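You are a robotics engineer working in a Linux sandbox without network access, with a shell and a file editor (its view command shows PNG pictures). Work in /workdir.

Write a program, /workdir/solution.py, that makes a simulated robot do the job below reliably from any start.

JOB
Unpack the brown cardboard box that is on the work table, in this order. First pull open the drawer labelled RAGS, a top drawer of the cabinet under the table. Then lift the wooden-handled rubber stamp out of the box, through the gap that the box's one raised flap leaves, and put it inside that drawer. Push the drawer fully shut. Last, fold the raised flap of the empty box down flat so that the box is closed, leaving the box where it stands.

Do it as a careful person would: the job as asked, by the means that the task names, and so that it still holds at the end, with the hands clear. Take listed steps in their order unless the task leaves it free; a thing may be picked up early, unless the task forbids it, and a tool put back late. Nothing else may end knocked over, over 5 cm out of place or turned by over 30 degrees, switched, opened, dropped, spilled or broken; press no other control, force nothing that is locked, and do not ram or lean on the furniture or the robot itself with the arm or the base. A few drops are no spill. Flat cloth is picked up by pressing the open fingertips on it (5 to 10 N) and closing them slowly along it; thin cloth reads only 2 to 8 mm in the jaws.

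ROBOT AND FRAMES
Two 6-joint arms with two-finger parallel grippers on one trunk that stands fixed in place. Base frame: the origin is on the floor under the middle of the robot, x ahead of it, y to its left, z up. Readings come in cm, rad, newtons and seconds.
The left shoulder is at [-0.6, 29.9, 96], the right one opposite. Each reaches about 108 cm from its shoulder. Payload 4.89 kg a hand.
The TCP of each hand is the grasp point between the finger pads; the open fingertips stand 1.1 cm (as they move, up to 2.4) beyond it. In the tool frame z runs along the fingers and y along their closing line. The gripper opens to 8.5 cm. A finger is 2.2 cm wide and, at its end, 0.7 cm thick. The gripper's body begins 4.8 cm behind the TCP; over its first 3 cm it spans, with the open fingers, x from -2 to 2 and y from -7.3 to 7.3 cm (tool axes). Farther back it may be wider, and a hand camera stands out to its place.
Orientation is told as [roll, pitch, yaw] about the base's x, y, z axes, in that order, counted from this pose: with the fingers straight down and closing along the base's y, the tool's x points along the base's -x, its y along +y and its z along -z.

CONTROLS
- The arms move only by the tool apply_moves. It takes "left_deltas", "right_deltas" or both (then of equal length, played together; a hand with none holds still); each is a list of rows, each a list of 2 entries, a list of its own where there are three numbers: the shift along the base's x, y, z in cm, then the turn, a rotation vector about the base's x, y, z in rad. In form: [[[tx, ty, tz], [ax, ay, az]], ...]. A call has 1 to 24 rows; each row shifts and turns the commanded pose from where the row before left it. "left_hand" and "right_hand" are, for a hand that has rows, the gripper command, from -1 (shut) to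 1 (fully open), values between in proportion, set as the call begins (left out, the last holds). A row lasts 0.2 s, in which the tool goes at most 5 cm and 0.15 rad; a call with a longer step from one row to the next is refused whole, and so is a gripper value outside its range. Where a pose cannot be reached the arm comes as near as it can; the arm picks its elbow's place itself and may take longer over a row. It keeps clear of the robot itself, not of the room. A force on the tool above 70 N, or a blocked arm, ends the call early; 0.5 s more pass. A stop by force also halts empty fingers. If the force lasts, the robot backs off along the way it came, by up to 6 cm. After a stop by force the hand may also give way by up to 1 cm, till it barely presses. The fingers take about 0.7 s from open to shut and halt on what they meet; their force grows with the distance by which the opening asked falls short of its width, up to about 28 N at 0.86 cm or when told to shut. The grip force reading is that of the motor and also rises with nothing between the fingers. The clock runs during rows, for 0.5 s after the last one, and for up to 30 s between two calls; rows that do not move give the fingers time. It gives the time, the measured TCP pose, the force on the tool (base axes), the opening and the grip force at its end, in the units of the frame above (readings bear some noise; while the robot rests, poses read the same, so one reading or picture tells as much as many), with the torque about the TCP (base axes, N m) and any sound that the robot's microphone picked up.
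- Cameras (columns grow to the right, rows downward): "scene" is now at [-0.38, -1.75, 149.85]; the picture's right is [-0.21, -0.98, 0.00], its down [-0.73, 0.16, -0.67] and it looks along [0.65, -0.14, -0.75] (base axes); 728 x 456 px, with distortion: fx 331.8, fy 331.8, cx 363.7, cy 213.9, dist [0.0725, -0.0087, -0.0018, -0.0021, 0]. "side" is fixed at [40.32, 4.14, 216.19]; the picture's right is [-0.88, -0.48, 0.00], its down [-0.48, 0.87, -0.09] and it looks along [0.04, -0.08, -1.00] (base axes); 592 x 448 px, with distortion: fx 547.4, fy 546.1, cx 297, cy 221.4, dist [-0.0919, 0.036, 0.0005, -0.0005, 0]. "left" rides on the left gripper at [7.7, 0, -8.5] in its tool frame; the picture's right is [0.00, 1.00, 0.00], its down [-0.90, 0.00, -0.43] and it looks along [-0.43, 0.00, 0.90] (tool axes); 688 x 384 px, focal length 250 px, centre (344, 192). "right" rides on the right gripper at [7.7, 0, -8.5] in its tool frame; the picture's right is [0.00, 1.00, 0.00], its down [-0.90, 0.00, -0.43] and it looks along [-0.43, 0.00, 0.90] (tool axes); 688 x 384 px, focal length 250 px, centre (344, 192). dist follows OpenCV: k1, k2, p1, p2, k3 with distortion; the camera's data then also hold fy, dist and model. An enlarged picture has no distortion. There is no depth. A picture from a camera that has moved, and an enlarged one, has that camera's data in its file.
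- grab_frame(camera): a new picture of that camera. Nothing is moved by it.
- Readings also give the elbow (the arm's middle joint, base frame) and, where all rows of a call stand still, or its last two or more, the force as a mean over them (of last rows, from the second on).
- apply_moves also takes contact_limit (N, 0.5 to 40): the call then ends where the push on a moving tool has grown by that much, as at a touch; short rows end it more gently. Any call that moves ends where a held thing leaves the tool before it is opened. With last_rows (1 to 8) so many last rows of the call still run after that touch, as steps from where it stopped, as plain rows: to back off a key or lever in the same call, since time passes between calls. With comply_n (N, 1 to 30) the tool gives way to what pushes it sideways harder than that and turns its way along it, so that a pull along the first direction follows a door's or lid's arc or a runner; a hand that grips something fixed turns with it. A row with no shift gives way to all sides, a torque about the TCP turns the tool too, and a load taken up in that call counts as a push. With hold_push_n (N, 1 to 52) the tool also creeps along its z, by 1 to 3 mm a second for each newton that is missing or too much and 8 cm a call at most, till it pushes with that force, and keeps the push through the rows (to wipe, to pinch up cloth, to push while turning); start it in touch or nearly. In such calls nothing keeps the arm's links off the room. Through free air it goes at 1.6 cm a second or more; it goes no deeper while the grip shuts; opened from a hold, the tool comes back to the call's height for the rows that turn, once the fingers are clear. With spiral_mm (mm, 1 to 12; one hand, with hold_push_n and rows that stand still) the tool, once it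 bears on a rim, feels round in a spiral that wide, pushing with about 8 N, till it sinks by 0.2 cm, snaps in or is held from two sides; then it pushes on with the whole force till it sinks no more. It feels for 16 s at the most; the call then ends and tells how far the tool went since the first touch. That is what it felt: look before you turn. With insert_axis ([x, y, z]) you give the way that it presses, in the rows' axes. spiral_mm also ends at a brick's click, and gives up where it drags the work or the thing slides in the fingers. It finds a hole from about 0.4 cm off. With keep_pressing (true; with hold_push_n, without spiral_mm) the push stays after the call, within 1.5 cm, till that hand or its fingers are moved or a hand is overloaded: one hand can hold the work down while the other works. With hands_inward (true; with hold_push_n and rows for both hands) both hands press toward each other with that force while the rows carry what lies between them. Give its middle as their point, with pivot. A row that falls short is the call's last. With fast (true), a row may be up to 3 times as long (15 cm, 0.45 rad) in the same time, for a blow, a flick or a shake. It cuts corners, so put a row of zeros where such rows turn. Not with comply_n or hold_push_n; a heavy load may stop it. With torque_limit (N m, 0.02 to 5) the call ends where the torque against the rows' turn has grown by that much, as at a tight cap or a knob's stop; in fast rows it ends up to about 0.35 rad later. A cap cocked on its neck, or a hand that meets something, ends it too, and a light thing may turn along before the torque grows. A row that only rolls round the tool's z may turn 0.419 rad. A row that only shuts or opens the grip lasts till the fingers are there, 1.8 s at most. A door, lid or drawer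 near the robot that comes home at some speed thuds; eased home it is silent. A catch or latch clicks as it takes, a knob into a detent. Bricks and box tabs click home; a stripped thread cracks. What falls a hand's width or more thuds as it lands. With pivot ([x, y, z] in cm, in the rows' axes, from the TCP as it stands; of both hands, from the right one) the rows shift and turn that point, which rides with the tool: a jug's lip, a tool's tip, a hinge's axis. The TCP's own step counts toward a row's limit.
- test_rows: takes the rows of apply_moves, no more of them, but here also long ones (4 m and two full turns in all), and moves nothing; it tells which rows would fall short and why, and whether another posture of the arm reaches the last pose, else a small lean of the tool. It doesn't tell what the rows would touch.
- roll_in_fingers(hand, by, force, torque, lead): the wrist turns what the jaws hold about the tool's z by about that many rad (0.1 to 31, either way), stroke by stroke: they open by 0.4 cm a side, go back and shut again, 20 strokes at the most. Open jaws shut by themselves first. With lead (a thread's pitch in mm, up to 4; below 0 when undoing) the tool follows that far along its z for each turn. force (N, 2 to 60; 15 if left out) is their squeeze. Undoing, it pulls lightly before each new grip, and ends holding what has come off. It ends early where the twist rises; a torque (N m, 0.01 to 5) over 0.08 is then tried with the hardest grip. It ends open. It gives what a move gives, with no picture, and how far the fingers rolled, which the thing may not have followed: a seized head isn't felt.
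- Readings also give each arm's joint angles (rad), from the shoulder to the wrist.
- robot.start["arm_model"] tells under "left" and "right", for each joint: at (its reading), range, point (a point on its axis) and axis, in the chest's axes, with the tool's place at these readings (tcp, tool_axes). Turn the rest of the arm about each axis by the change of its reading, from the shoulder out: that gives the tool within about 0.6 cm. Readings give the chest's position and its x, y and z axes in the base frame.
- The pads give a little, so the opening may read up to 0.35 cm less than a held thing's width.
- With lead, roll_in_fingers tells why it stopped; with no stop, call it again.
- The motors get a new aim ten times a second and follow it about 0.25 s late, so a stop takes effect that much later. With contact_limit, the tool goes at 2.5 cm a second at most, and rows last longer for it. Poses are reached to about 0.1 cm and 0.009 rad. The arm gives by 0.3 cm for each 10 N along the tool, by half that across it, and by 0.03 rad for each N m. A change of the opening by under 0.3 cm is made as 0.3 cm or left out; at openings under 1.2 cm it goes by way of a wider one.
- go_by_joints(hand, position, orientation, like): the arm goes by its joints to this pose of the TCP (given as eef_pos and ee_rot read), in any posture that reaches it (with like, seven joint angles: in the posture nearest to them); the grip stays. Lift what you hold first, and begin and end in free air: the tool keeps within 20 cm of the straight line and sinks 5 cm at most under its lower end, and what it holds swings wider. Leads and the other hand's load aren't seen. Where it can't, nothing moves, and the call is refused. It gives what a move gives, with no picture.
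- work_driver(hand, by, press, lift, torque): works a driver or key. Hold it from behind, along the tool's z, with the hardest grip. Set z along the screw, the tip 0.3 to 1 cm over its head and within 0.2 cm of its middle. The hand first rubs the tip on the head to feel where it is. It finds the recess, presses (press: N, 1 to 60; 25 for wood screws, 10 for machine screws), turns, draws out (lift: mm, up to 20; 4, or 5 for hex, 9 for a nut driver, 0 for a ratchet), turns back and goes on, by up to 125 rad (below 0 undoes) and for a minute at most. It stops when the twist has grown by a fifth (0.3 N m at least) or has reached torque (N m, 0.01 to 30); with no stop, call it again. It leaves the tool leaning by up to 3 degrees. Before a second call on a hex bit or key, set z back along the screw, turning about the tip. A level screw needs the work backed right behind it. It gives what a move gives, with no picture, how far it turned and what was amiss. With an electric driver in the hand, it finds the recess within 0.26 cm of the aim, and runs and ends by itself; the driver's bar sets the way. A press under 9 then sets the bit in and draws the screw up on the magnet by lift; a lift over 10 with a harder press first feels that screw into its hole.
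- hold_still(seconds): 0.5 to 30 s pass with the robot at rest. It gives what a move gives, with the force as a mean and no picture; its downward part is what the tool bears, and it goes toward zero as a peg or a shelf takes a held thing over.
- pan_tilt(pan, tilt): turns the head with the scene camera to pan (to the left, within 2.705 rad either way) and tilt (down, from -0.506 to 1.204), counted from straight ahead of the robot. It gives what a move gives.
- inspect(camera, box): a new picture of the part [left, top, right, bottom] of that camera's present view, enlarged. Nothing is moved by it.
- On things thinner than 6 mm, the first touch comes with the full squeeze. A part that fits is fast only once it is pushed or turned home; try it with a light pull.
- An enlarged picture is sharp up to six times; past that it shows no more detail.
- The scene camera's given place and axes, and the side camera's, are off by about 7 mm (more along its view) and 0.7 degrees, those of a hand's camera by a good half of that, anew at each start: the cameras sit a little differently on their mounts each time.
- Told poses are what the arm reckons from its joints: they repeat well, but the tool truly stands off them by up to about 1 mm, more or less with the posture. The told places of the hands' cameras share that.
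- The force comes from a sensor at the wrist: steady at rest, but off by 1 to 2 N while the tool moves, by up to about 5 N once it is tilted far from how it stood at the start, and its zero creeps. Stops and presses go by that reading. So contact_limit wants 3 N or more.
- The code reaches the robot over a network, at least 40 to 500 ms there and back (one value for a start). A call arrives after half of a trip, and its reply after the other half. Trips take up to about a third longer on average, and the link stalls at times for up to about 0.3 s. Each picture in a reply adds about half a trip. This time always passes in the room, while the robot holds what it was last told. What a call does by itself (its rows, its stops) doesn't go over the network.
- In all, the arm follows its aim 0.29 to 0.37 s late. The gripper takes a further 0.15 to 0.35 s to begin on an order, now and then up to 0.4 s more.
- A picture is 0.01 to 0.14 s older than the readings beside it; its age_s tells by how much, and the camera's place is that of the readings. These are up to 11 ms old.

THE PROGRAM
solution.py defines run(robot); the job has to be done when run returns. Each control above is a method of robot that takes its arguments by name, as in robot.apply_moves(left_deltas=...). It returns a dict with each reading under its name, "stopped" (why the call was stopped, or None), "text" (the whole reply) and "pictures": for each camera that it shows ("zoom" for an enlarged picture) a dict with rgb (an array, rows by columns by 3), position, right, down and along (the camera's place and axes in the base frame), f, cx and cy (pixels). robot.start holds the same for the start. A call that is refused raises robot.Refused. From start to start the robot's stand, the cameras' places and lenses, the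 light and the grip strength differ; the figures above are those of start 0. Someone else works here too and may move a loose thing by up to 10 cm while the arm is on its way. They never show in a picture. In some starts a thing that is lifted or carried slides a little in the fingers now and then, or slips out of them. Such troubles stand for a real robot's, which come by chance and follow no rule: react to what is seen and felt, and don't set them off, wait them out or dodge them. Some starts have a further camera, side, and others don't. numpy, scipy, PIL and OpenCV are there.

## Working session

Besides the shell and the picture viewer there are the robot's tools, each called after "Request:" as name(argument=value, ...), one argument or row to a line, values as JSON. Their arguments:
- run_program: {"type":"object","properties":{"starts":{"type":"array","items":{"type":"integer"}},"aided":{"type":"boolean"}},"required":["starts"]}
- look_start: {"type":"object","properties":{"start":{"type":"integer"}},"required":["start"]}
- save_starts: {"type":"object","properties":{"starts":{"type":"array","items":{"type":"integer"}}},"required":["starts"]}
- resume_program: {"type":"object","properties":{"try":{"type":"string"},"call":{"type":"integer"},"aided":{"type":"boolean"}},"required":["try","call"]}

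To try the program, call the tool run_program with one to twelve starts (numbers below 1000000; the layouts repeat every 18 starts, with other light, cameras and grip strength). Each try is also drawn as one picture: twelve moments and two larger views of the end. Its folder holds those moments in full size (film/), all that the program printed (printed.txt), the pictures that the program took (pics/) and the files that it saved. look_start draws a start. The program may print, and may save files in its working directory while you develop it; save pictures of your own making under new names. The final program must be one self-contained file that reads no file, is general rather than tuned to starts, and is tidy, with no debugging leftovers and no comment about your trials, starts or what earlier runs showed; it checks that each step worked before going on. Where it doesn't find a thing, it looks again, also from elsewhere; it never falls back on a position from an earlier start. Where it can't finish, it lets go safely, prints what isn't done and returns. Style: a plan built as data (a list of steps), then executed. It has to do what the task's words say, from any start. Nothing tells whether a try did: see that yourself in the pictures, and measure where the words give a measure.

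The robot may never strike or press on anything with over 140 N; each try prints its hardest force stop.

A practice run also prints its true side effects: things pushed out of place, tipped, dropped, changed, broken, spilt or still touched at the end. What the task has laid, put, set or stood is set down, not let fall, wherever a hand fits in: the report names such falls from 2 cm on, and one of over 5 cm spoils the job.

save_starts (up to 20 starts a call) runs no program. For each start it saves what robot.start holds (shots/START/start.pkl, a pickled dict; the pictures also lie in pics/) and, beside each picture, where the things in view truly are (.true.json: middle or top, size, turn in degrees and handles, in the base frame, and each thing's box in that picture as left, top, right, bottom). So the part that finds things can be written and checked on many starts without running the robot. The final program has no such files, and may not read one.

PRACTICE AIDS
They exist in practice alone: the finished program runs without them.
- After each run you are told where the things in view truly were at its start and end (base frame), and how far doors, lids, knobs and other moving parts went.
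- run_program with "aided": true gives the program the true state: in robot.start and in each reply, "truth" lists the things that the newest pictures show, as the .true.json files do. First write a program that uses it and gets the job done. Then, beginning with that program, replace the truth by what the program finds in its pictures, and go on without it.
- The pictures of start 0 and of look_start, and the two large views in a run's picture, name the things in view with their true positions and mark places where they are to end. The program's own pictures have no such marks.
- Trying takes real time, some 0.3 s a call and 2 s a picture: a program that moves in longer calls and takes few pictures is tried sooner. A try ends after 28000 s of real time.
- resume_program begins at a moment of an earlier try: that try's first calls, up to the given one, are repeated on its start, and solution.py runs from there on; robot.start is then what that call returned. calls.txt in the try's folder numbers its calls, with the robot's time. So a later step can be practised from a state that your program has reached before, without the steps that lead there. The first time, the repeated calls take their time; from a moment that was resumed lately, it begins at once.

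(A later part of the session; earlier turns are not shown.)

```bash
cd /workdir && ls && cat base.py geo.py mont.py && cat solution.py | sed -n 1,400p
```

```text
base.py
geo.py
mont.py
pics
runs
shots
solution.py
start0
summ.py
import numpy as np, cv2, pickle
from scipy.spatial.transform import Rotation as Rot
R0=np.diag([-1.,1,-1])
def rpy(r,p,y): return Rot.from_euler('xyz',[r,p,y]).as_matrix()@R0
def frame(z,x):
    z=np.array(z,float);z/=np.linalg.norm(z);x=np.array(x,float);x-=z*(x@z);x/=np.linalg.norm(x)
    return np.c_[x,np.cross(z,x),z]
class Bot:
    def __init__(s,robot):
        s.r=robot;s.last=robot.start;s.n=0
    def pose(s,h): return np.array(s.last[h+'_eef_pos']),rpy(*s.last[h+'_ee_rot'])
    def rows(s,h,p=None,R=None,step=3.,turn=.13,n=None):
        p0,Ra=s.pose(h)
        d=np.zeros(3) if p is None else np.array(p,float)-p0
        w=np.zeros(3) if R is None else Rot.from_matrix(R@Ra.T).as_rotvec()
        n=n or max(1,int(np.ceil(np.linalg.norm(d)/step)),int(np.ceil(np.linalg.norm(w)/turn)))
        return [[(d/n).tolist(),(w/n).tolist()]]*n
    def go(s,h,p=None,R=None,step=3.,turn=.13,grip=None,n=None,**kw):
        rows=s.rows(h,p,R,step,turn,n)
        if grip is not None: kw[h+'_hand']=grip
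        for i in range(0,len(rows),24):
            s.last=s.r.apply_moves(**{h+'_deltas':rows[i:i+24]},**kw)
            if s.last['stopped']: break
        s.say(h,p)
        return s.last
    def say(s,h,p=None):
        l=s.last
        print(f"t={l['clock']} {h} want {None if p is None else np.round(p,2)} at",l[h+'_eef_pos'],l[h+'_ee_rot'],'F',l[h+'_wrist_force'],'M',l[h+'_moment'],'open',l[h+'_opening'],l[h+'_gripper_force'],'q',l[h+'_joint angles'],'STOP',l['stopped'],list(l.get('pictures',{})))
    def test(s,h,p,R):
        t=s.r.test_rows(**{h+'_deltas':s.rows(h,p,R,n=8)});print('test',h,p,t['text'])
    def pic(s,c): return s.r.grab_frame(camera=c)['pictures'][c]
import numpy as np,cv2,json,pickle
def load(path):
    d=json.load(open(path[:-4]+'.json'))
    d={k:(np.array(v) if isinstance(v,list) else v) for k,v in d.items()}
    d['rgb']=cv2.imread(path)[:,:,::-1].copy()
    return d
def K(p): return np.array([[p['f'],0,p['cx']],[0,p.get('fy',p['f']),p['cy']],[0,0,1.]])
def Rm(p): return np.array([p['right'],p['down'],p['along']],float)
def ray(p,uv):
    n=cv2.undistortPoints(np.array(uv,float).reshape(-1,1,2),K(p),np.array(p.get('dist',np.zeros(5)),float)).reshape(-1,2)
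    d=np.c_[n,np.ones(len(n))]@Rm(p)
    return d/np.linalg.norm(d,axis=1)[:,None]
def proj(p,P):
    c=(np.array(P,float).reshape(-1,3)-p['position'])@Rm(p).T
    return cv2.projectPoints(c,np.zeros(3),np.zeros(3),K(p),np.array(p.get('dist',np.zeros(5)),float))[0].reshape(-1,2)
def tri(*obs):
    A=np.zeros((3,3));b=np.zeros(3)
    for p,uv in obs:
        d=ray(p,uv)[0];M=np.eye(3)-np.outer(d,d);A+=M;b+=M@p['position']
    return np.linalg.solve(A,b)
def onplane(p,uv,ax,v):
    d=ray(p,uv);t=(v-p['position'][ax])/d[:,ax]
    return p['position']+t[:,None]*d
import sys,cv2,numpy as np
def mont(files,out,cols=3,w=None):
    ims=[cv2.imread(f) for f in files]
    if w: ims=[cv2.resize(i,(w,int(i.shape[0]*w/i.shape[1])),interpolation=cv2.INTER_AREA) for i in ims]
    H=max(i.shape[0] for i in ims);W=max(i.shape[1] for i in ims)
    rows=(len(ims)+cols-1)//cols
    M=np.zeros((rows*H,cols*W,3),np.uint8)
    for k,i in enumerate(ims):
        M[k//cols*H:k//cols*H+i.shape[0],k%cols*W:k%cols*W+i.shape[1]]=i
        cv2.putText(M,files[k][-34:],(k%cols*W+3,k//cols*H+14),0,0.45,(0,0,255),1)
    cv2.imwrite(out,M)
if __name__=='__main__':
    mont(sys.argv[4:],sys.argv[1],int(sys.argv[2]),int(sys.argv[3]) or None)
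import numpy as np, cv2, pickle
from scipy.spatial.transform import Rotation as Rot
R0=np.diag([-1.,1,-1])
def rpy(r,p,y): return Rot.from_euler('xyz',[r,p,y]).as_matrix()@R0
def frame(z,x):
    z=np.array(z,float);z/=np.linalg.norm(z);x=np.array(x,float);x-=z*(x@z);x/=np.linalg.norm(x)
    return np.c_[x,np.cross(z,x),z]
class Bot:
    def __init__(s,robot):
        s.r=robot;s.last=robot.start;s.n=0
    def pose(s,h): return np.array(s.last[h+'_eef_pos']),rpy(*s.last[h+'_ee_rot'])
    def rows(s,h,p=None,R=None,step=3.,turn=.13,n=None):
        p0,Ra=s.pose(h)
        d=np.zeros(3) if p is None else np.array(p,float)-p0
        w=np.zeros(3) if R is None else Rot.from_matrix(R@Ra.T).as_rotvec()
        n=n or max(1,int(np.ceil(np.linalg.norm(d)/step)),int(np.ceil(np.linalg.norm(w)/turn)))
        return [[(d/n).tolist(),(w/n).tolist()]]*n
    def go(s,h,p=None,R=None,step=3.,turn=.13,grip=None,n=None,**kw):
        rows=s.rows(h,p,R,step,turn,n)
        if grip is not None: kw[h+'_hand']=grip
        for i in range(0,len(rows),24):
            s.last=s.r.apply_moves(**{h+'_deltas':rows[i:i+24]},**kw)
            if s.last['stopped']: break
        s.say(h,p)
        return s.last
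    def say(s,h,p=None):
        l=s.last
        print(f"t={l['clock']} {h} want {None if p is None else np.round(p,2)} at",l[h+'_eef_pos'],l[h+'_ee_rot'],'F',l[h+'_wrist_force'],'M',l[h+'_moment'],'open',l[h+'_opening'],l[h+'_gripper_force'],'q',l[h+'_joint angles'],'STOP',l['stopped'],list(l.get('pictures',{})))
    def test(s,h,p,R):
        t=s.r.test_rows(**{h+'_deltas':s.rows(h,p,R,n=8)});print('test',h,p,t['text'])
    def pic(s,c): return s.r.grab_frame(camera=c)['pictures'][c]
def run(robot):
    import sys; sys.stdout=open('log.txt','w',buffering=1)
    b=Bot(robot);T={};log=[]
    def pic(c,tag,box=None):
        r=robot.inspect(camera=c,box=box) if box else robot.grab_frame(camera=c)
        for t in r['truth']:
            if t['name'] in T and 'centre' in t and 'centre' in T[t['name']] and np.abs(np.array(t['centre'])-T[t['name']]['centre']).max()>.25 and t['name'] not in ('rag drawer',): print('   CHANGED',tag,t['name'],T[t['name']]['centre'],t['centre'],t.get('yaw'),t.get('tilt'))
            T[t['name']]=t
        log.append((tag,c,list(r['pictures'].values())[0],r['truth'],{k:v for k,v in b.last.items() if k not in('pictures','truth')}))
        pickle.dump(log,open('log.pkl','wb'))
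    for t in robot.start['truth']: T[t['name']]=t
    rl=b.rows('left',[30,29,130],rpy(0,-.55,-.5),n=8);rr=b.rows('right',[30,-29,130],rpy(0,-.55,.5),n=8)
    b.last=robot.apply_moves(left_deltas=rl,right_deltas=rr);b.say('left');b.say('right')
    robot.pan_tilt(pan=0,tilt=.8)
    for c in('scene','left','right'):pic(c,'survey')
    H=np.array(T['rag drawer']['handles'][0]);S=np.array(T['rubber stamp']['handles'][0])
    h='left' if S[1]>0 else 'right';s=1 if h=='left' else -1;o='right' if h=='left' else 'left'
    p=log[0][2]
    for q in (H,H+[0,48,0],H+[0,0,-15.5]):
        d=q-p['position'];u=p['cx']+p['f']*(d@p['right'])/(d@p['along']);v=p['cy']+p['f']*(d@p['down'])/(d@p['along'])
        pic('scene','label',[int(u-70),int(v-55),int(u+70),int(v+30)])
    a=np.radians(42);z=np.array([np.sin(a),0,-np.cos(a)])
    R=frame(z,[0,s,0])
    b.go(h,H-z*26,R,grip=0.0); pic(h,'h26')
    b.go(h,H-z*13+[-8,0,-2],R); pic(h,'h13')
    b.go(h,H-z*6,R); pic(h,'h6')
    b.go(h,H-z*.5+[.25,0,.25],R,step=1,contact_limit=8)
    b.go(h,grip=-1,n=7,comply_n=3)
    p0=b.pose(h)[0]
    b.go(h,p0-[22,-1,0],step=1.5,comply_n=6)
    p=b.pose(h)[0]
    b.go(h,grip=0,n=4)
    b.go(h,p-z*4)
    Rv=frame([0,0,-1],[0,s,0])
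    b.go(h,p+[-1,0,25],Rv,grip=1)
    pic('scene','drawer');pic(o,'drawer')
    b.go(h,[H[0]-6,H[1]-s*5,106],Rv); pic(h,'drawer')
    a=np.radians(20)
    Rl=frame([np.sin(a),0,-np.cos(a)],[0,s,0])
    b.go(h,[H[0]-6,H[1],127],Rl);pic('scene','box2');pic(o,'box2')
    b.go(h,[S[0],S[1]-s*4,127],Rl); pic(h,'top')
    S=np.array(T['rubber stamp']['handles'][0])
    g=np.radians(37);Rg=frame([0,0,-1],[np.sin(g),s*np.cos(g),0])
    b.go(h,[S[0],S[1],116],Rg,grip=0.1); pic(h,'s116')
    S=np.array(T['rubber stamp']['handles'][0])
    b.go(h,[S[0],S[1],109],Rg); pic(h,'s109')
    S=np.array(T['rubber stamp']['handles'][0])
    b.go(h,S+[0,0,.2],Rg,step=.5,contact_limit=3.5)
    b.go(h,grip=-1,n=5); pic(h,'grip')
    Rgl=Rot.from_rotvec([0,-a,0]).as_matrix()@Rg
    Q=np.array([H[0]-8,H[1]-4.5,0])
    for q,r in (([S[0],S[1],114],Rg),([S[0]-1,S[1],128.5],Rgl),([H[0]-4,H[1],128.5],Rgl),(Q+[0,0,102],Rg),(Q+[0,0,85],Rg)):
        b.go(h,q,r,step=2.5)
        if b.last['stopped'] or b.last[h+'_opening']<2:
            print('LOST',b.last['text']);robot.hold_still(seconds=1)
            for c in('scene','left','right'):pic(c,'lost')
            return
        if q[2] in(114,102):pic(h,'carry')
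    b.go(h,Q+[0,0,79],Rg,step=.25,contact_limit=3.5)
    b.go(h,grip=.2,n=5)
    b.go(h,Q+[0,0,100],Rg); pic(h,'placed')
    b.go(h,p-z*5+[0,0,20],R,grip=0)
    b.go(h,p-z*5,R)
    b.go(h,p,R,step=1,contact_limit=8)
    b.go(h,grip=-1,n=7,comply_n=3)
    b.go(h,p0-[1.5,0,0],R,step=1.5,comply_n=6)
    b.go(h,p0+[1,0,0],R,step=.25,contact_limit=10)
    b.go(h,grip=0,n=4)
    b.go(h,H-z*12,R);pic(h,'shut')
    def tool(deg): return rpy(0,-np.radians(deg),0)
    b.go(h,[H[0]-6,H[1],117],tool(50),grip=-1);pic(h,'flap');pic('scene','flap');pic(o,'flap')
    P=np.array(T['cardboard box front flap']['pivot'])
    def tip(ang,r,off,deg):
        a=np.radians(ang)
        return P+r*np.array([np.sin(a),0,np.cos(a)])+off*np.array([-np.cos(a),0,np.sin(a)])-2.4*tool(deg)[:,2]
    for ang,deg in((-6,50),(10,50),(30,45),(50,35),(70,20),(85,10)):
        b.go(h,tip(ang,10,1,deg),tool(deg),step=1)
    b.go(h,tip(90,10,-1,10),step=.2,contact_limit=4)
    b.go(h,tip(90,10,12,10))
    b.go(h,[30,s*29,130],rpy(0,-.55,-s*.5),grip=1)
    for c in('scene','left','right'):pic(c,'end')
```

```bash
cd /workdir && ls runs runs/008_start4 runs/008_start4/pics | head -150; cat runs/008_start4/log.txt | cut -c1-400 | tail -40
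```

```text
runs:
002_start0
003_start0
004_start0
005_start1
005_start10
005_start11
005_start12
005_start2
005_start3
005_start4
005_start5
005_start6
005_start7
005_start8
005_start9
006_start1
006_start3
007_start1
007_start3
008_start10
008_start11
008_start12
008_start2
008_start4
008_start5
008_start6
008_start7
008_start8
008_start9

runs/008_start4:
calls.txt
film
film.png
log.pkl
log.txt
pics
printed.txt
solution.py

runs/008_start4/pics:
000_left.json
000_left.png
000_right.json
000_right.png
000_scene.json
000_scene.png
000_side.json
000_side.png
003_scene.json
003_scene.png
004_left.json
004_left.png
005_right.json
005_right.png
006_zoom.json
006_zoom.png
007_zoom.json
007_zoom.png
008_zoom.json
008_zoom.png
010_right.json
010_right.png
013_right.json
013_right.png
015_right.json
015_right.png
024_scene.json
024_scene.png
025_left.json
025_left.png
027_right.json
027_right.png
029_scene.json
029_scene.png
030_left.json
030_left.png
032_right.json
032_right.png
034_right.json
034_right.png
037_right.json
037_right.png
041_right.json
041_right.png
044_scene.json
044_scene.png
045_left.json
045_left.png
046_right.json
046_right.png
t=38.4 right want [ 69.  -6. 109.] at [68.97, -5.97, 109.02] [0.001, 0.002, 2.22] F [-0.4, -0.2, 0.2] M [0.03, -0.06, 0.02] open 4.72 0.1 q [0.335, 0.548, 0.0, 0.998, 1.545, 1.574, -1.885] STOP None []
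   CHANGED s109 valve seat ring [91.4, 26.7, 94.9] [85.5, 26.6, 94.9] 0.0 0
   CHANGED s109 valve seat ring [85.5, 26.6, 94.9] [91.4, 26.7, 94.9] 20.0 0
   CHANGED s109 valve seat ring [91.4, 26.7, 94.9] [85.5, 32.0, 94.9] 40.0 0
t=42.7 right want [ 69.   -6.  100.9] at [69.02, -5.98, 100.78] [0.003, 0.002, 2.211] F [-0.6, -0.5, 0.4] M [0.07, -0.1, 0.01] open 4.72 0.0 q [0.335, 0.565, 0.0, 1.18, 1.745, 1.574, -1.876] STOP None []
t=44.8 right want None at [69.02, -5.98, 100.81] [0.003, 0.002, 2.211] F [-0.1, -0.4, 0.9] M [0.05, -0.03, 0.02] open 3.12 23.0 q [0.335, 0.567, 0.0, 1.18, 1.744, 1.574, -1.876] STOP None []
   CHANGED grip valve seat ring [85.5, 32.0, 94.9] [85.5, 26.6, 94.9] 0.0 0
   CHANGED grip valve seat ring [85.5, 26.6, 94.9] [91.4, 26.7, 94.9] 20.0 0
   CHANGED grip valve seat ring [91.4, 26.7, 94.9] [85.5, 32.0, 94.9] 40.0 0
t=47.1 right want [ 69.  -6. 114.] at [68.98, -6.02, 113.99] [0.0, 0.003, 2.22] F [-1.0, -0.6, -0.1] M [0.09, -0.16, 0.0] open 0.0 18.3 q [0.335, 0.56, 0.0, 0.852, 1.412, 1.574, -1.885] STOP stopped in row 6 (right hand): the held thing left the tool; the commanded pose is now the measured one []
LOST clock: 47.1
left_eef_pos: [29.96, 28.98, 130.0]
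left_ee_rot: [-0.002, -0.548, -0.499]
left_wrist_force: [1.2, 0.5, 0.9]
left_moment: [0.01, 0.17, -0.14]
left_opening: 8.52
left_gripper_force: 0.0
left_joint angles: [-0.661, -0.899, 0.0, 1.749, 1.087, 1.072, -1.101]
left_elbow: [-19.79, 20.98, 122.5]
right_eef_pos: [68.98, -6.02, 113.99]
right_ee_rot: [0.0, 0.003, 2.22]
right_wrist_force: [-1.0, -0.6, -0.1]
right_moment: [0.09, -0.16, 0.0]
right_opening: 0.0
right_gripper_force: 18.3
right_joint angles: [0.335, 0.56, 0.0, 0.852, 1.412, 1.574, -1.885]
right_elbow: [27.09, -33.89, 132.0]
right joints allow a turn about the tool's z of: [4.887, -1.047]
chest position: [0.0, 0.0, 96.0]
chest axes: [[1.0, 0.0, 0.0], [0.0, 1.0, 0.0], [0.0, 0.0, 1.0]]
head pan, tilt: [0.0, 0.799]
heard: thud
stopped in row 6 (right hand): the held thing left the tool; the commanded pose is now the measured one
   CHANGED lost rubber stamp [69.0, -6.0, 98.5] [65.3, -3.6, 98.5] -135.0 0
   CHANGED lost valve seat ring [85.5, 32.0, 94.9] [85.5, 26.6, 94.9] 0.0 0
   CHANGED lost valve seat ring [85.5, 26.6, 94.9] [91.4, 26.7, 94.9] 20.0 0
   CHANGED lost valve seat ring [91.4, 26.7, 94.9] [85.5, 26.6, 94.9] 0.0 0
   CHANGED lost valve seat ring [85.5, 26.6, 94.9] [91.4, 26.7, 94.9] 20.0 0
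   CHANGED lost valve seat ring [91.4, 26.7, 94.9] [85.5, 26.6, 94.9] 0.0 0
   CHANGED lost valve seat ring [85.5, 26.6, 94.9] [91.4, 26.7, 94.9] 20.0 0
```

```bash
cd /workdir && P=runs/008_start4/pics && python3 mont.py /tmp/a.png 3 0 $P/003_scene.png $P/004_left.png $P/005_right.png $P/006_zoom.png $P/007_zoom.png $P/008_zoom.png && python3 mont.py /tmp/b.png 3 0 $P/010_right.png $P/013_right.png $P/015_right.png $P/024_scene.png $P/025_left.png $P/027_right.png $P/029_scene.png $P/030_left.png $P/032_right.png
```

```text
(no output)
```

View /tmp/a.png

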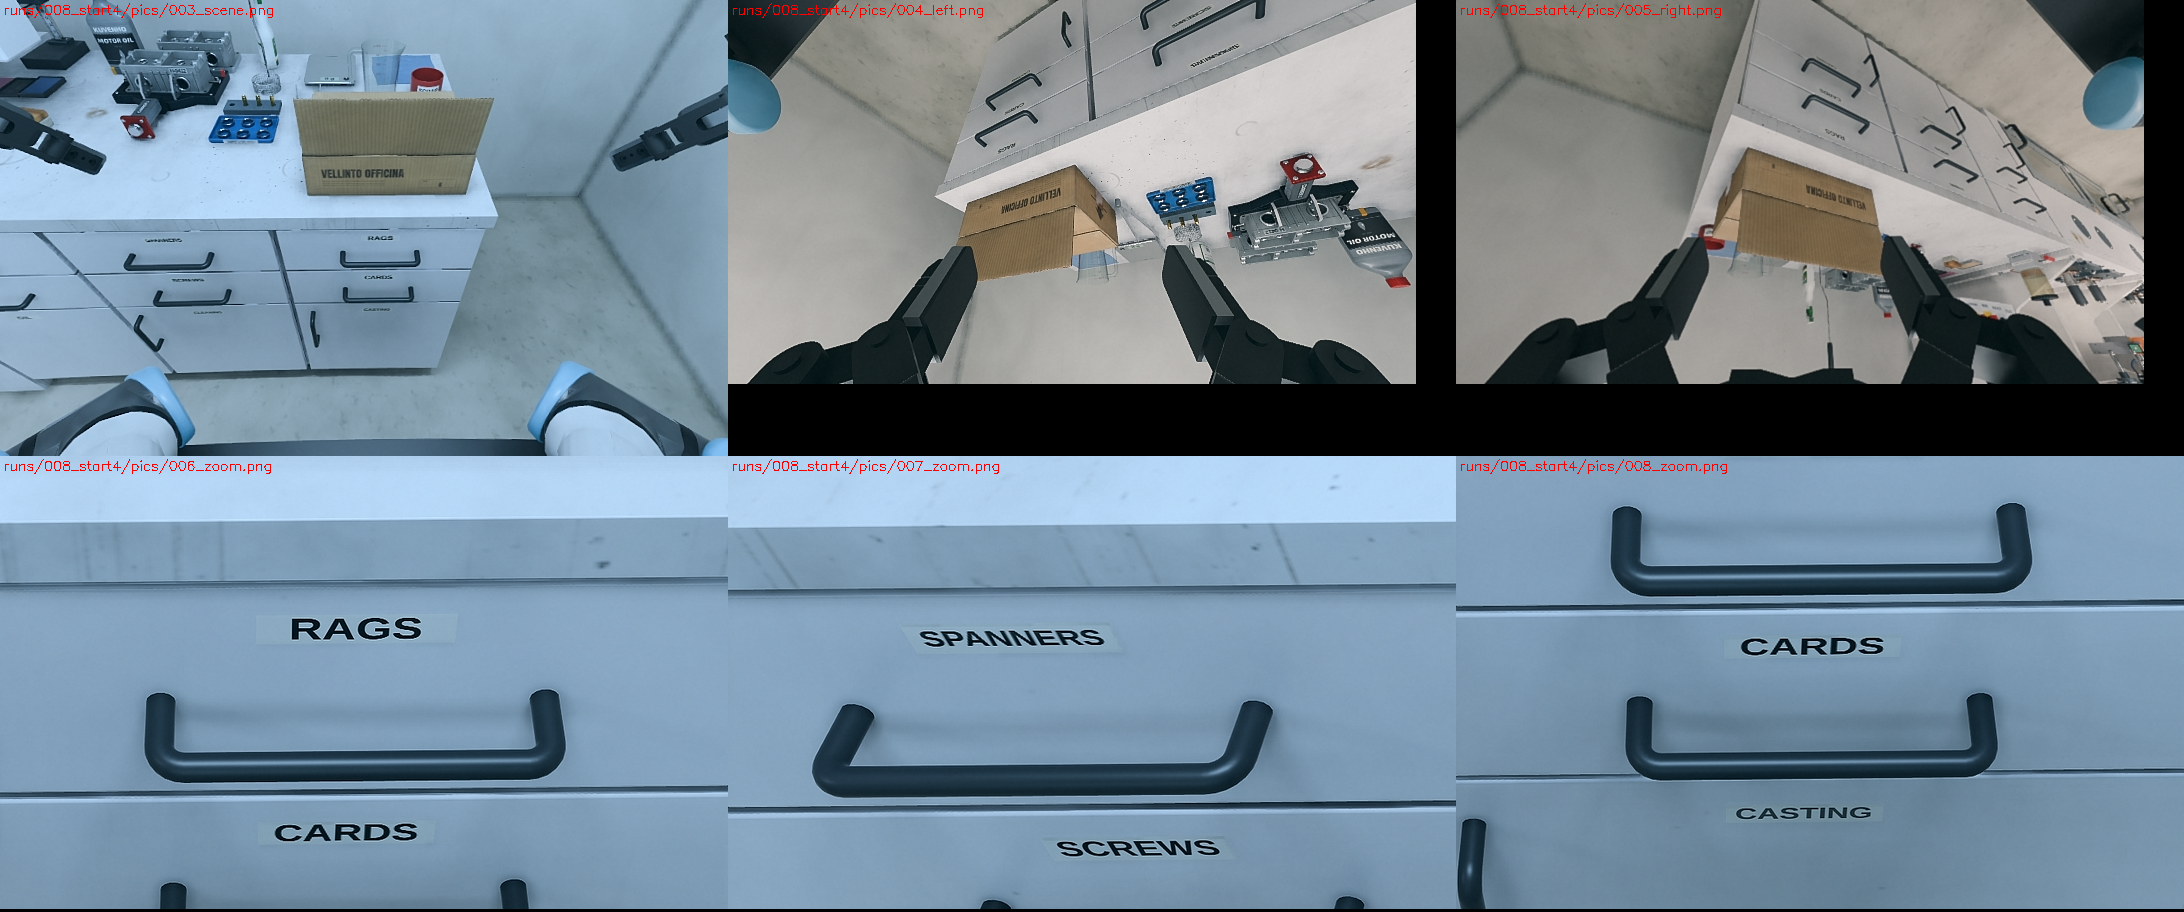

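View /tmp/b.png

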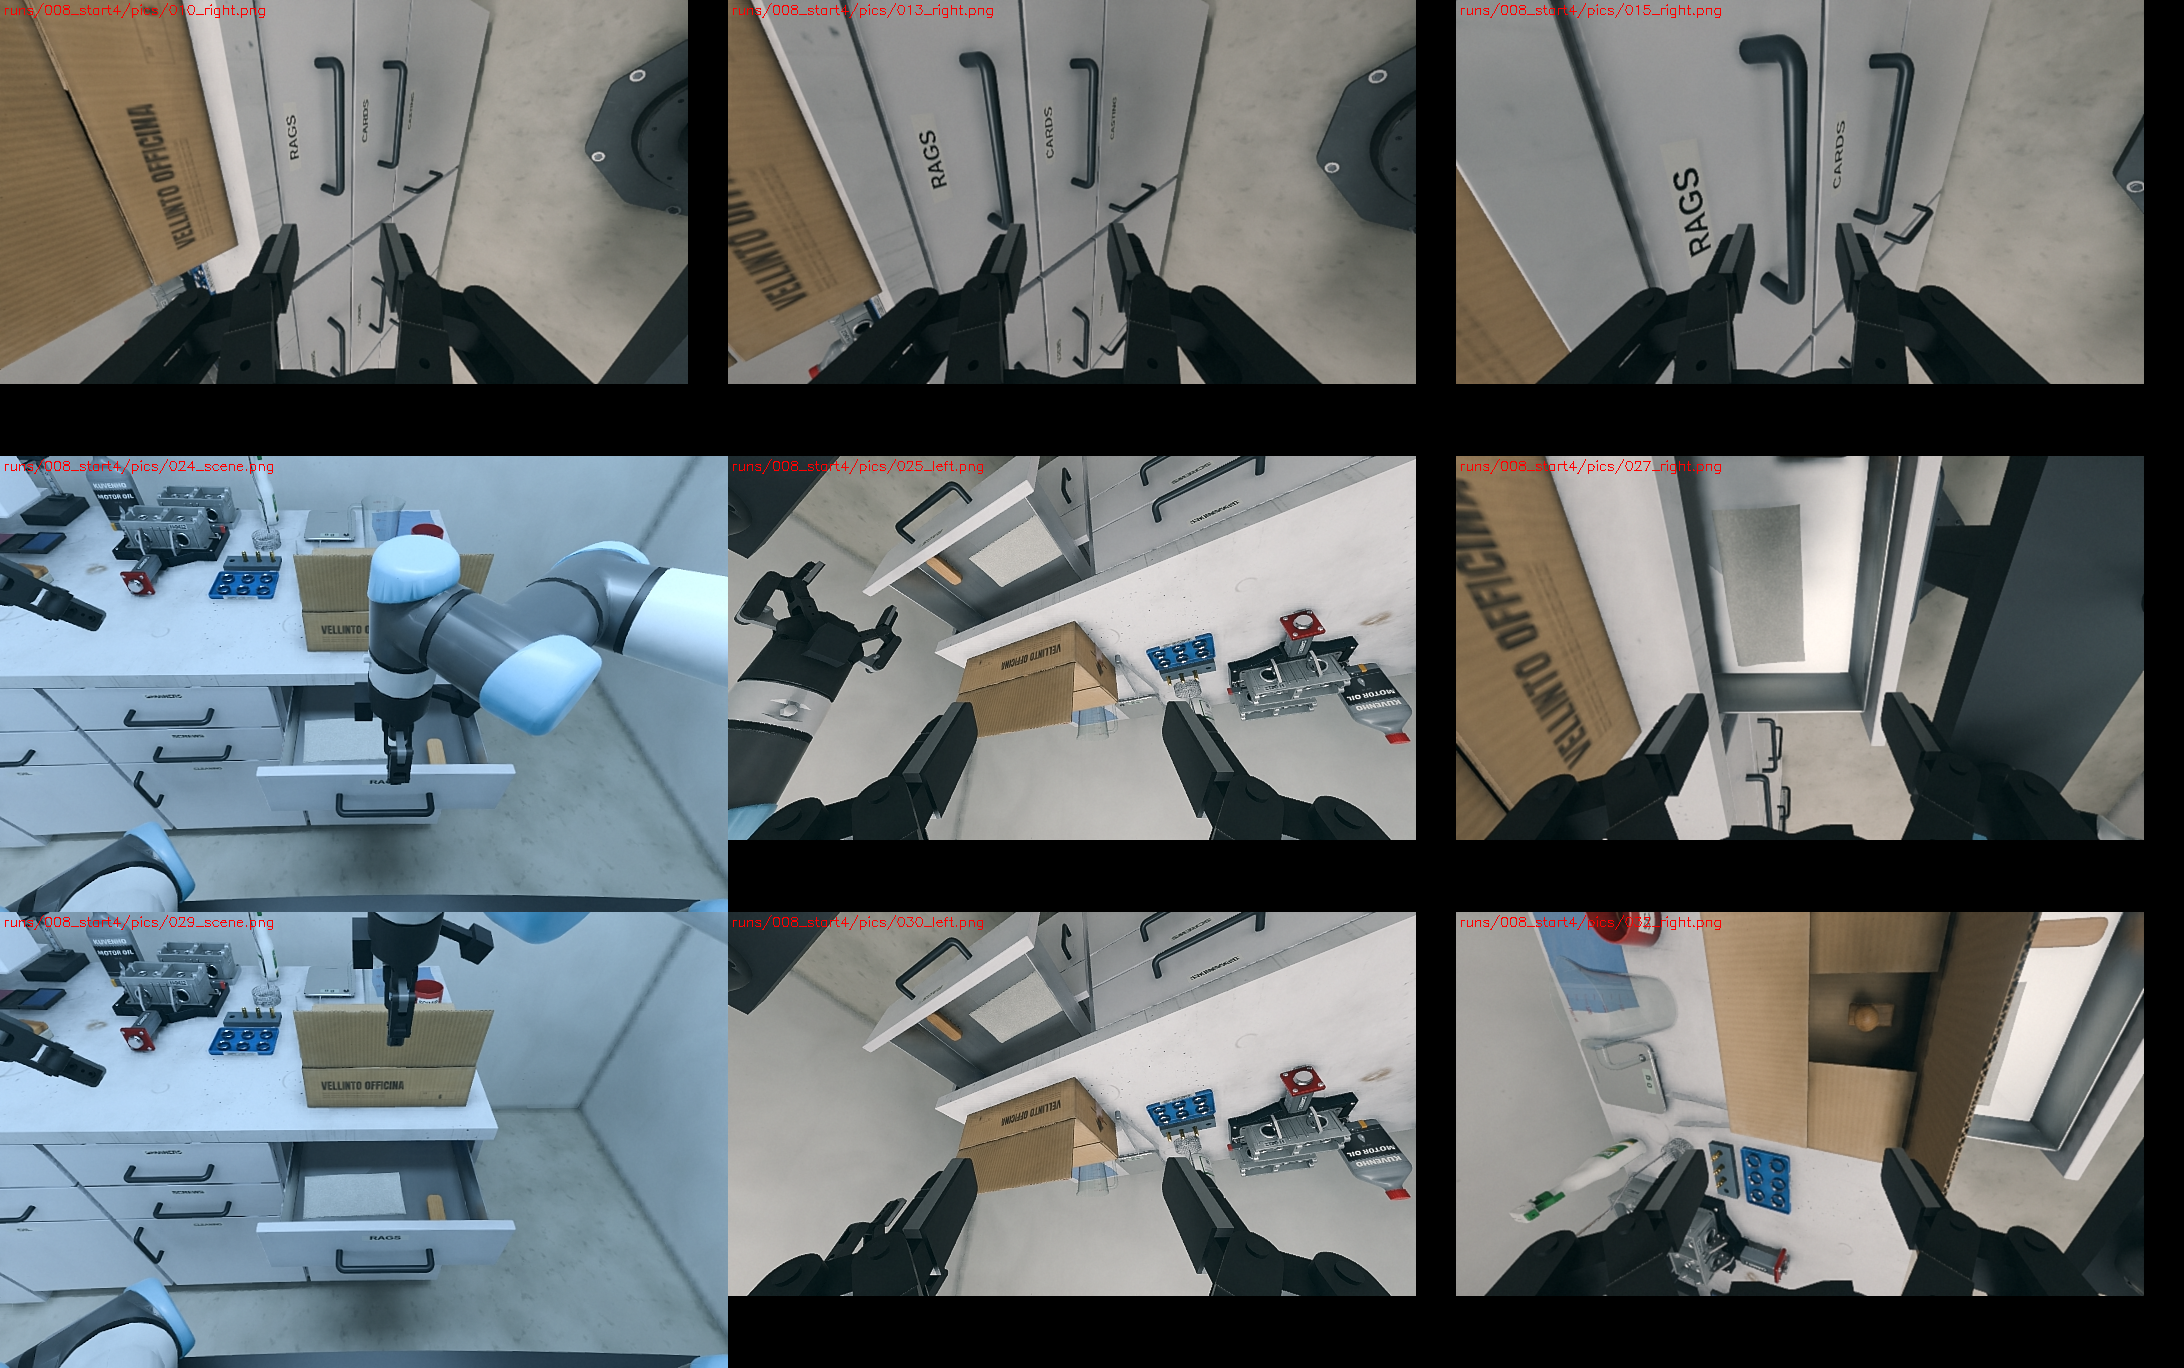

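```bash
cd /workdir && P=runs/008_start4/pics && Q=runs/008_start10/pics && ls $Q | grep png | tr '\n' ' ' && python3 mont.py /tmp/a.png 3 0 $P/034_right.png $P/037_right.png $P/041_right.png $P/046_right.png $(ls $Q/*right.png | tail -5); grep -n "stopped in" runs/008_start10/log.txt | cut -c1-420; grep CHANGED runs/008_start10/log.txt | grep stamp
```

```text
000_left.png 000_right.png 000_scene.png 000_side.png 003_scene.png 004_left.png 005_right.png 006_zoom.png 007_zoom.png 008_zoom.png 011_right.png 013_right.png 015_right.png 025_scene.png 026_left.png 028_right.png 031_scene.png 032_left.png 034_right.png 037_right.png 039_right.png 043_right.png 047_scene.png 048_left.png 049_right.png 25:t=53.8 right want [ 74.  -6. 114.] at [74.01, -6.0, 113.93] [0.002, 0.002, 2.218] F [-0.2, 0.1, 0.0] M [0.0, -0.02, -0.03] open 0.0 30.5 q [0.312, 0.717, 0.0, 0.593, 1.309, 1.573, -1.906] STOP stopped in row 6 (right hand): the held thing left the tool; the commanded pose is now the measured one []
47:stopped in row 6 (right hand): the held thing left the tool; the commanded pose is now the measured one
   CHANGED lost rubber stamp [74.0, -6.0, 98.5] [78.8, -0.5, 96.2] -5.0 89
```

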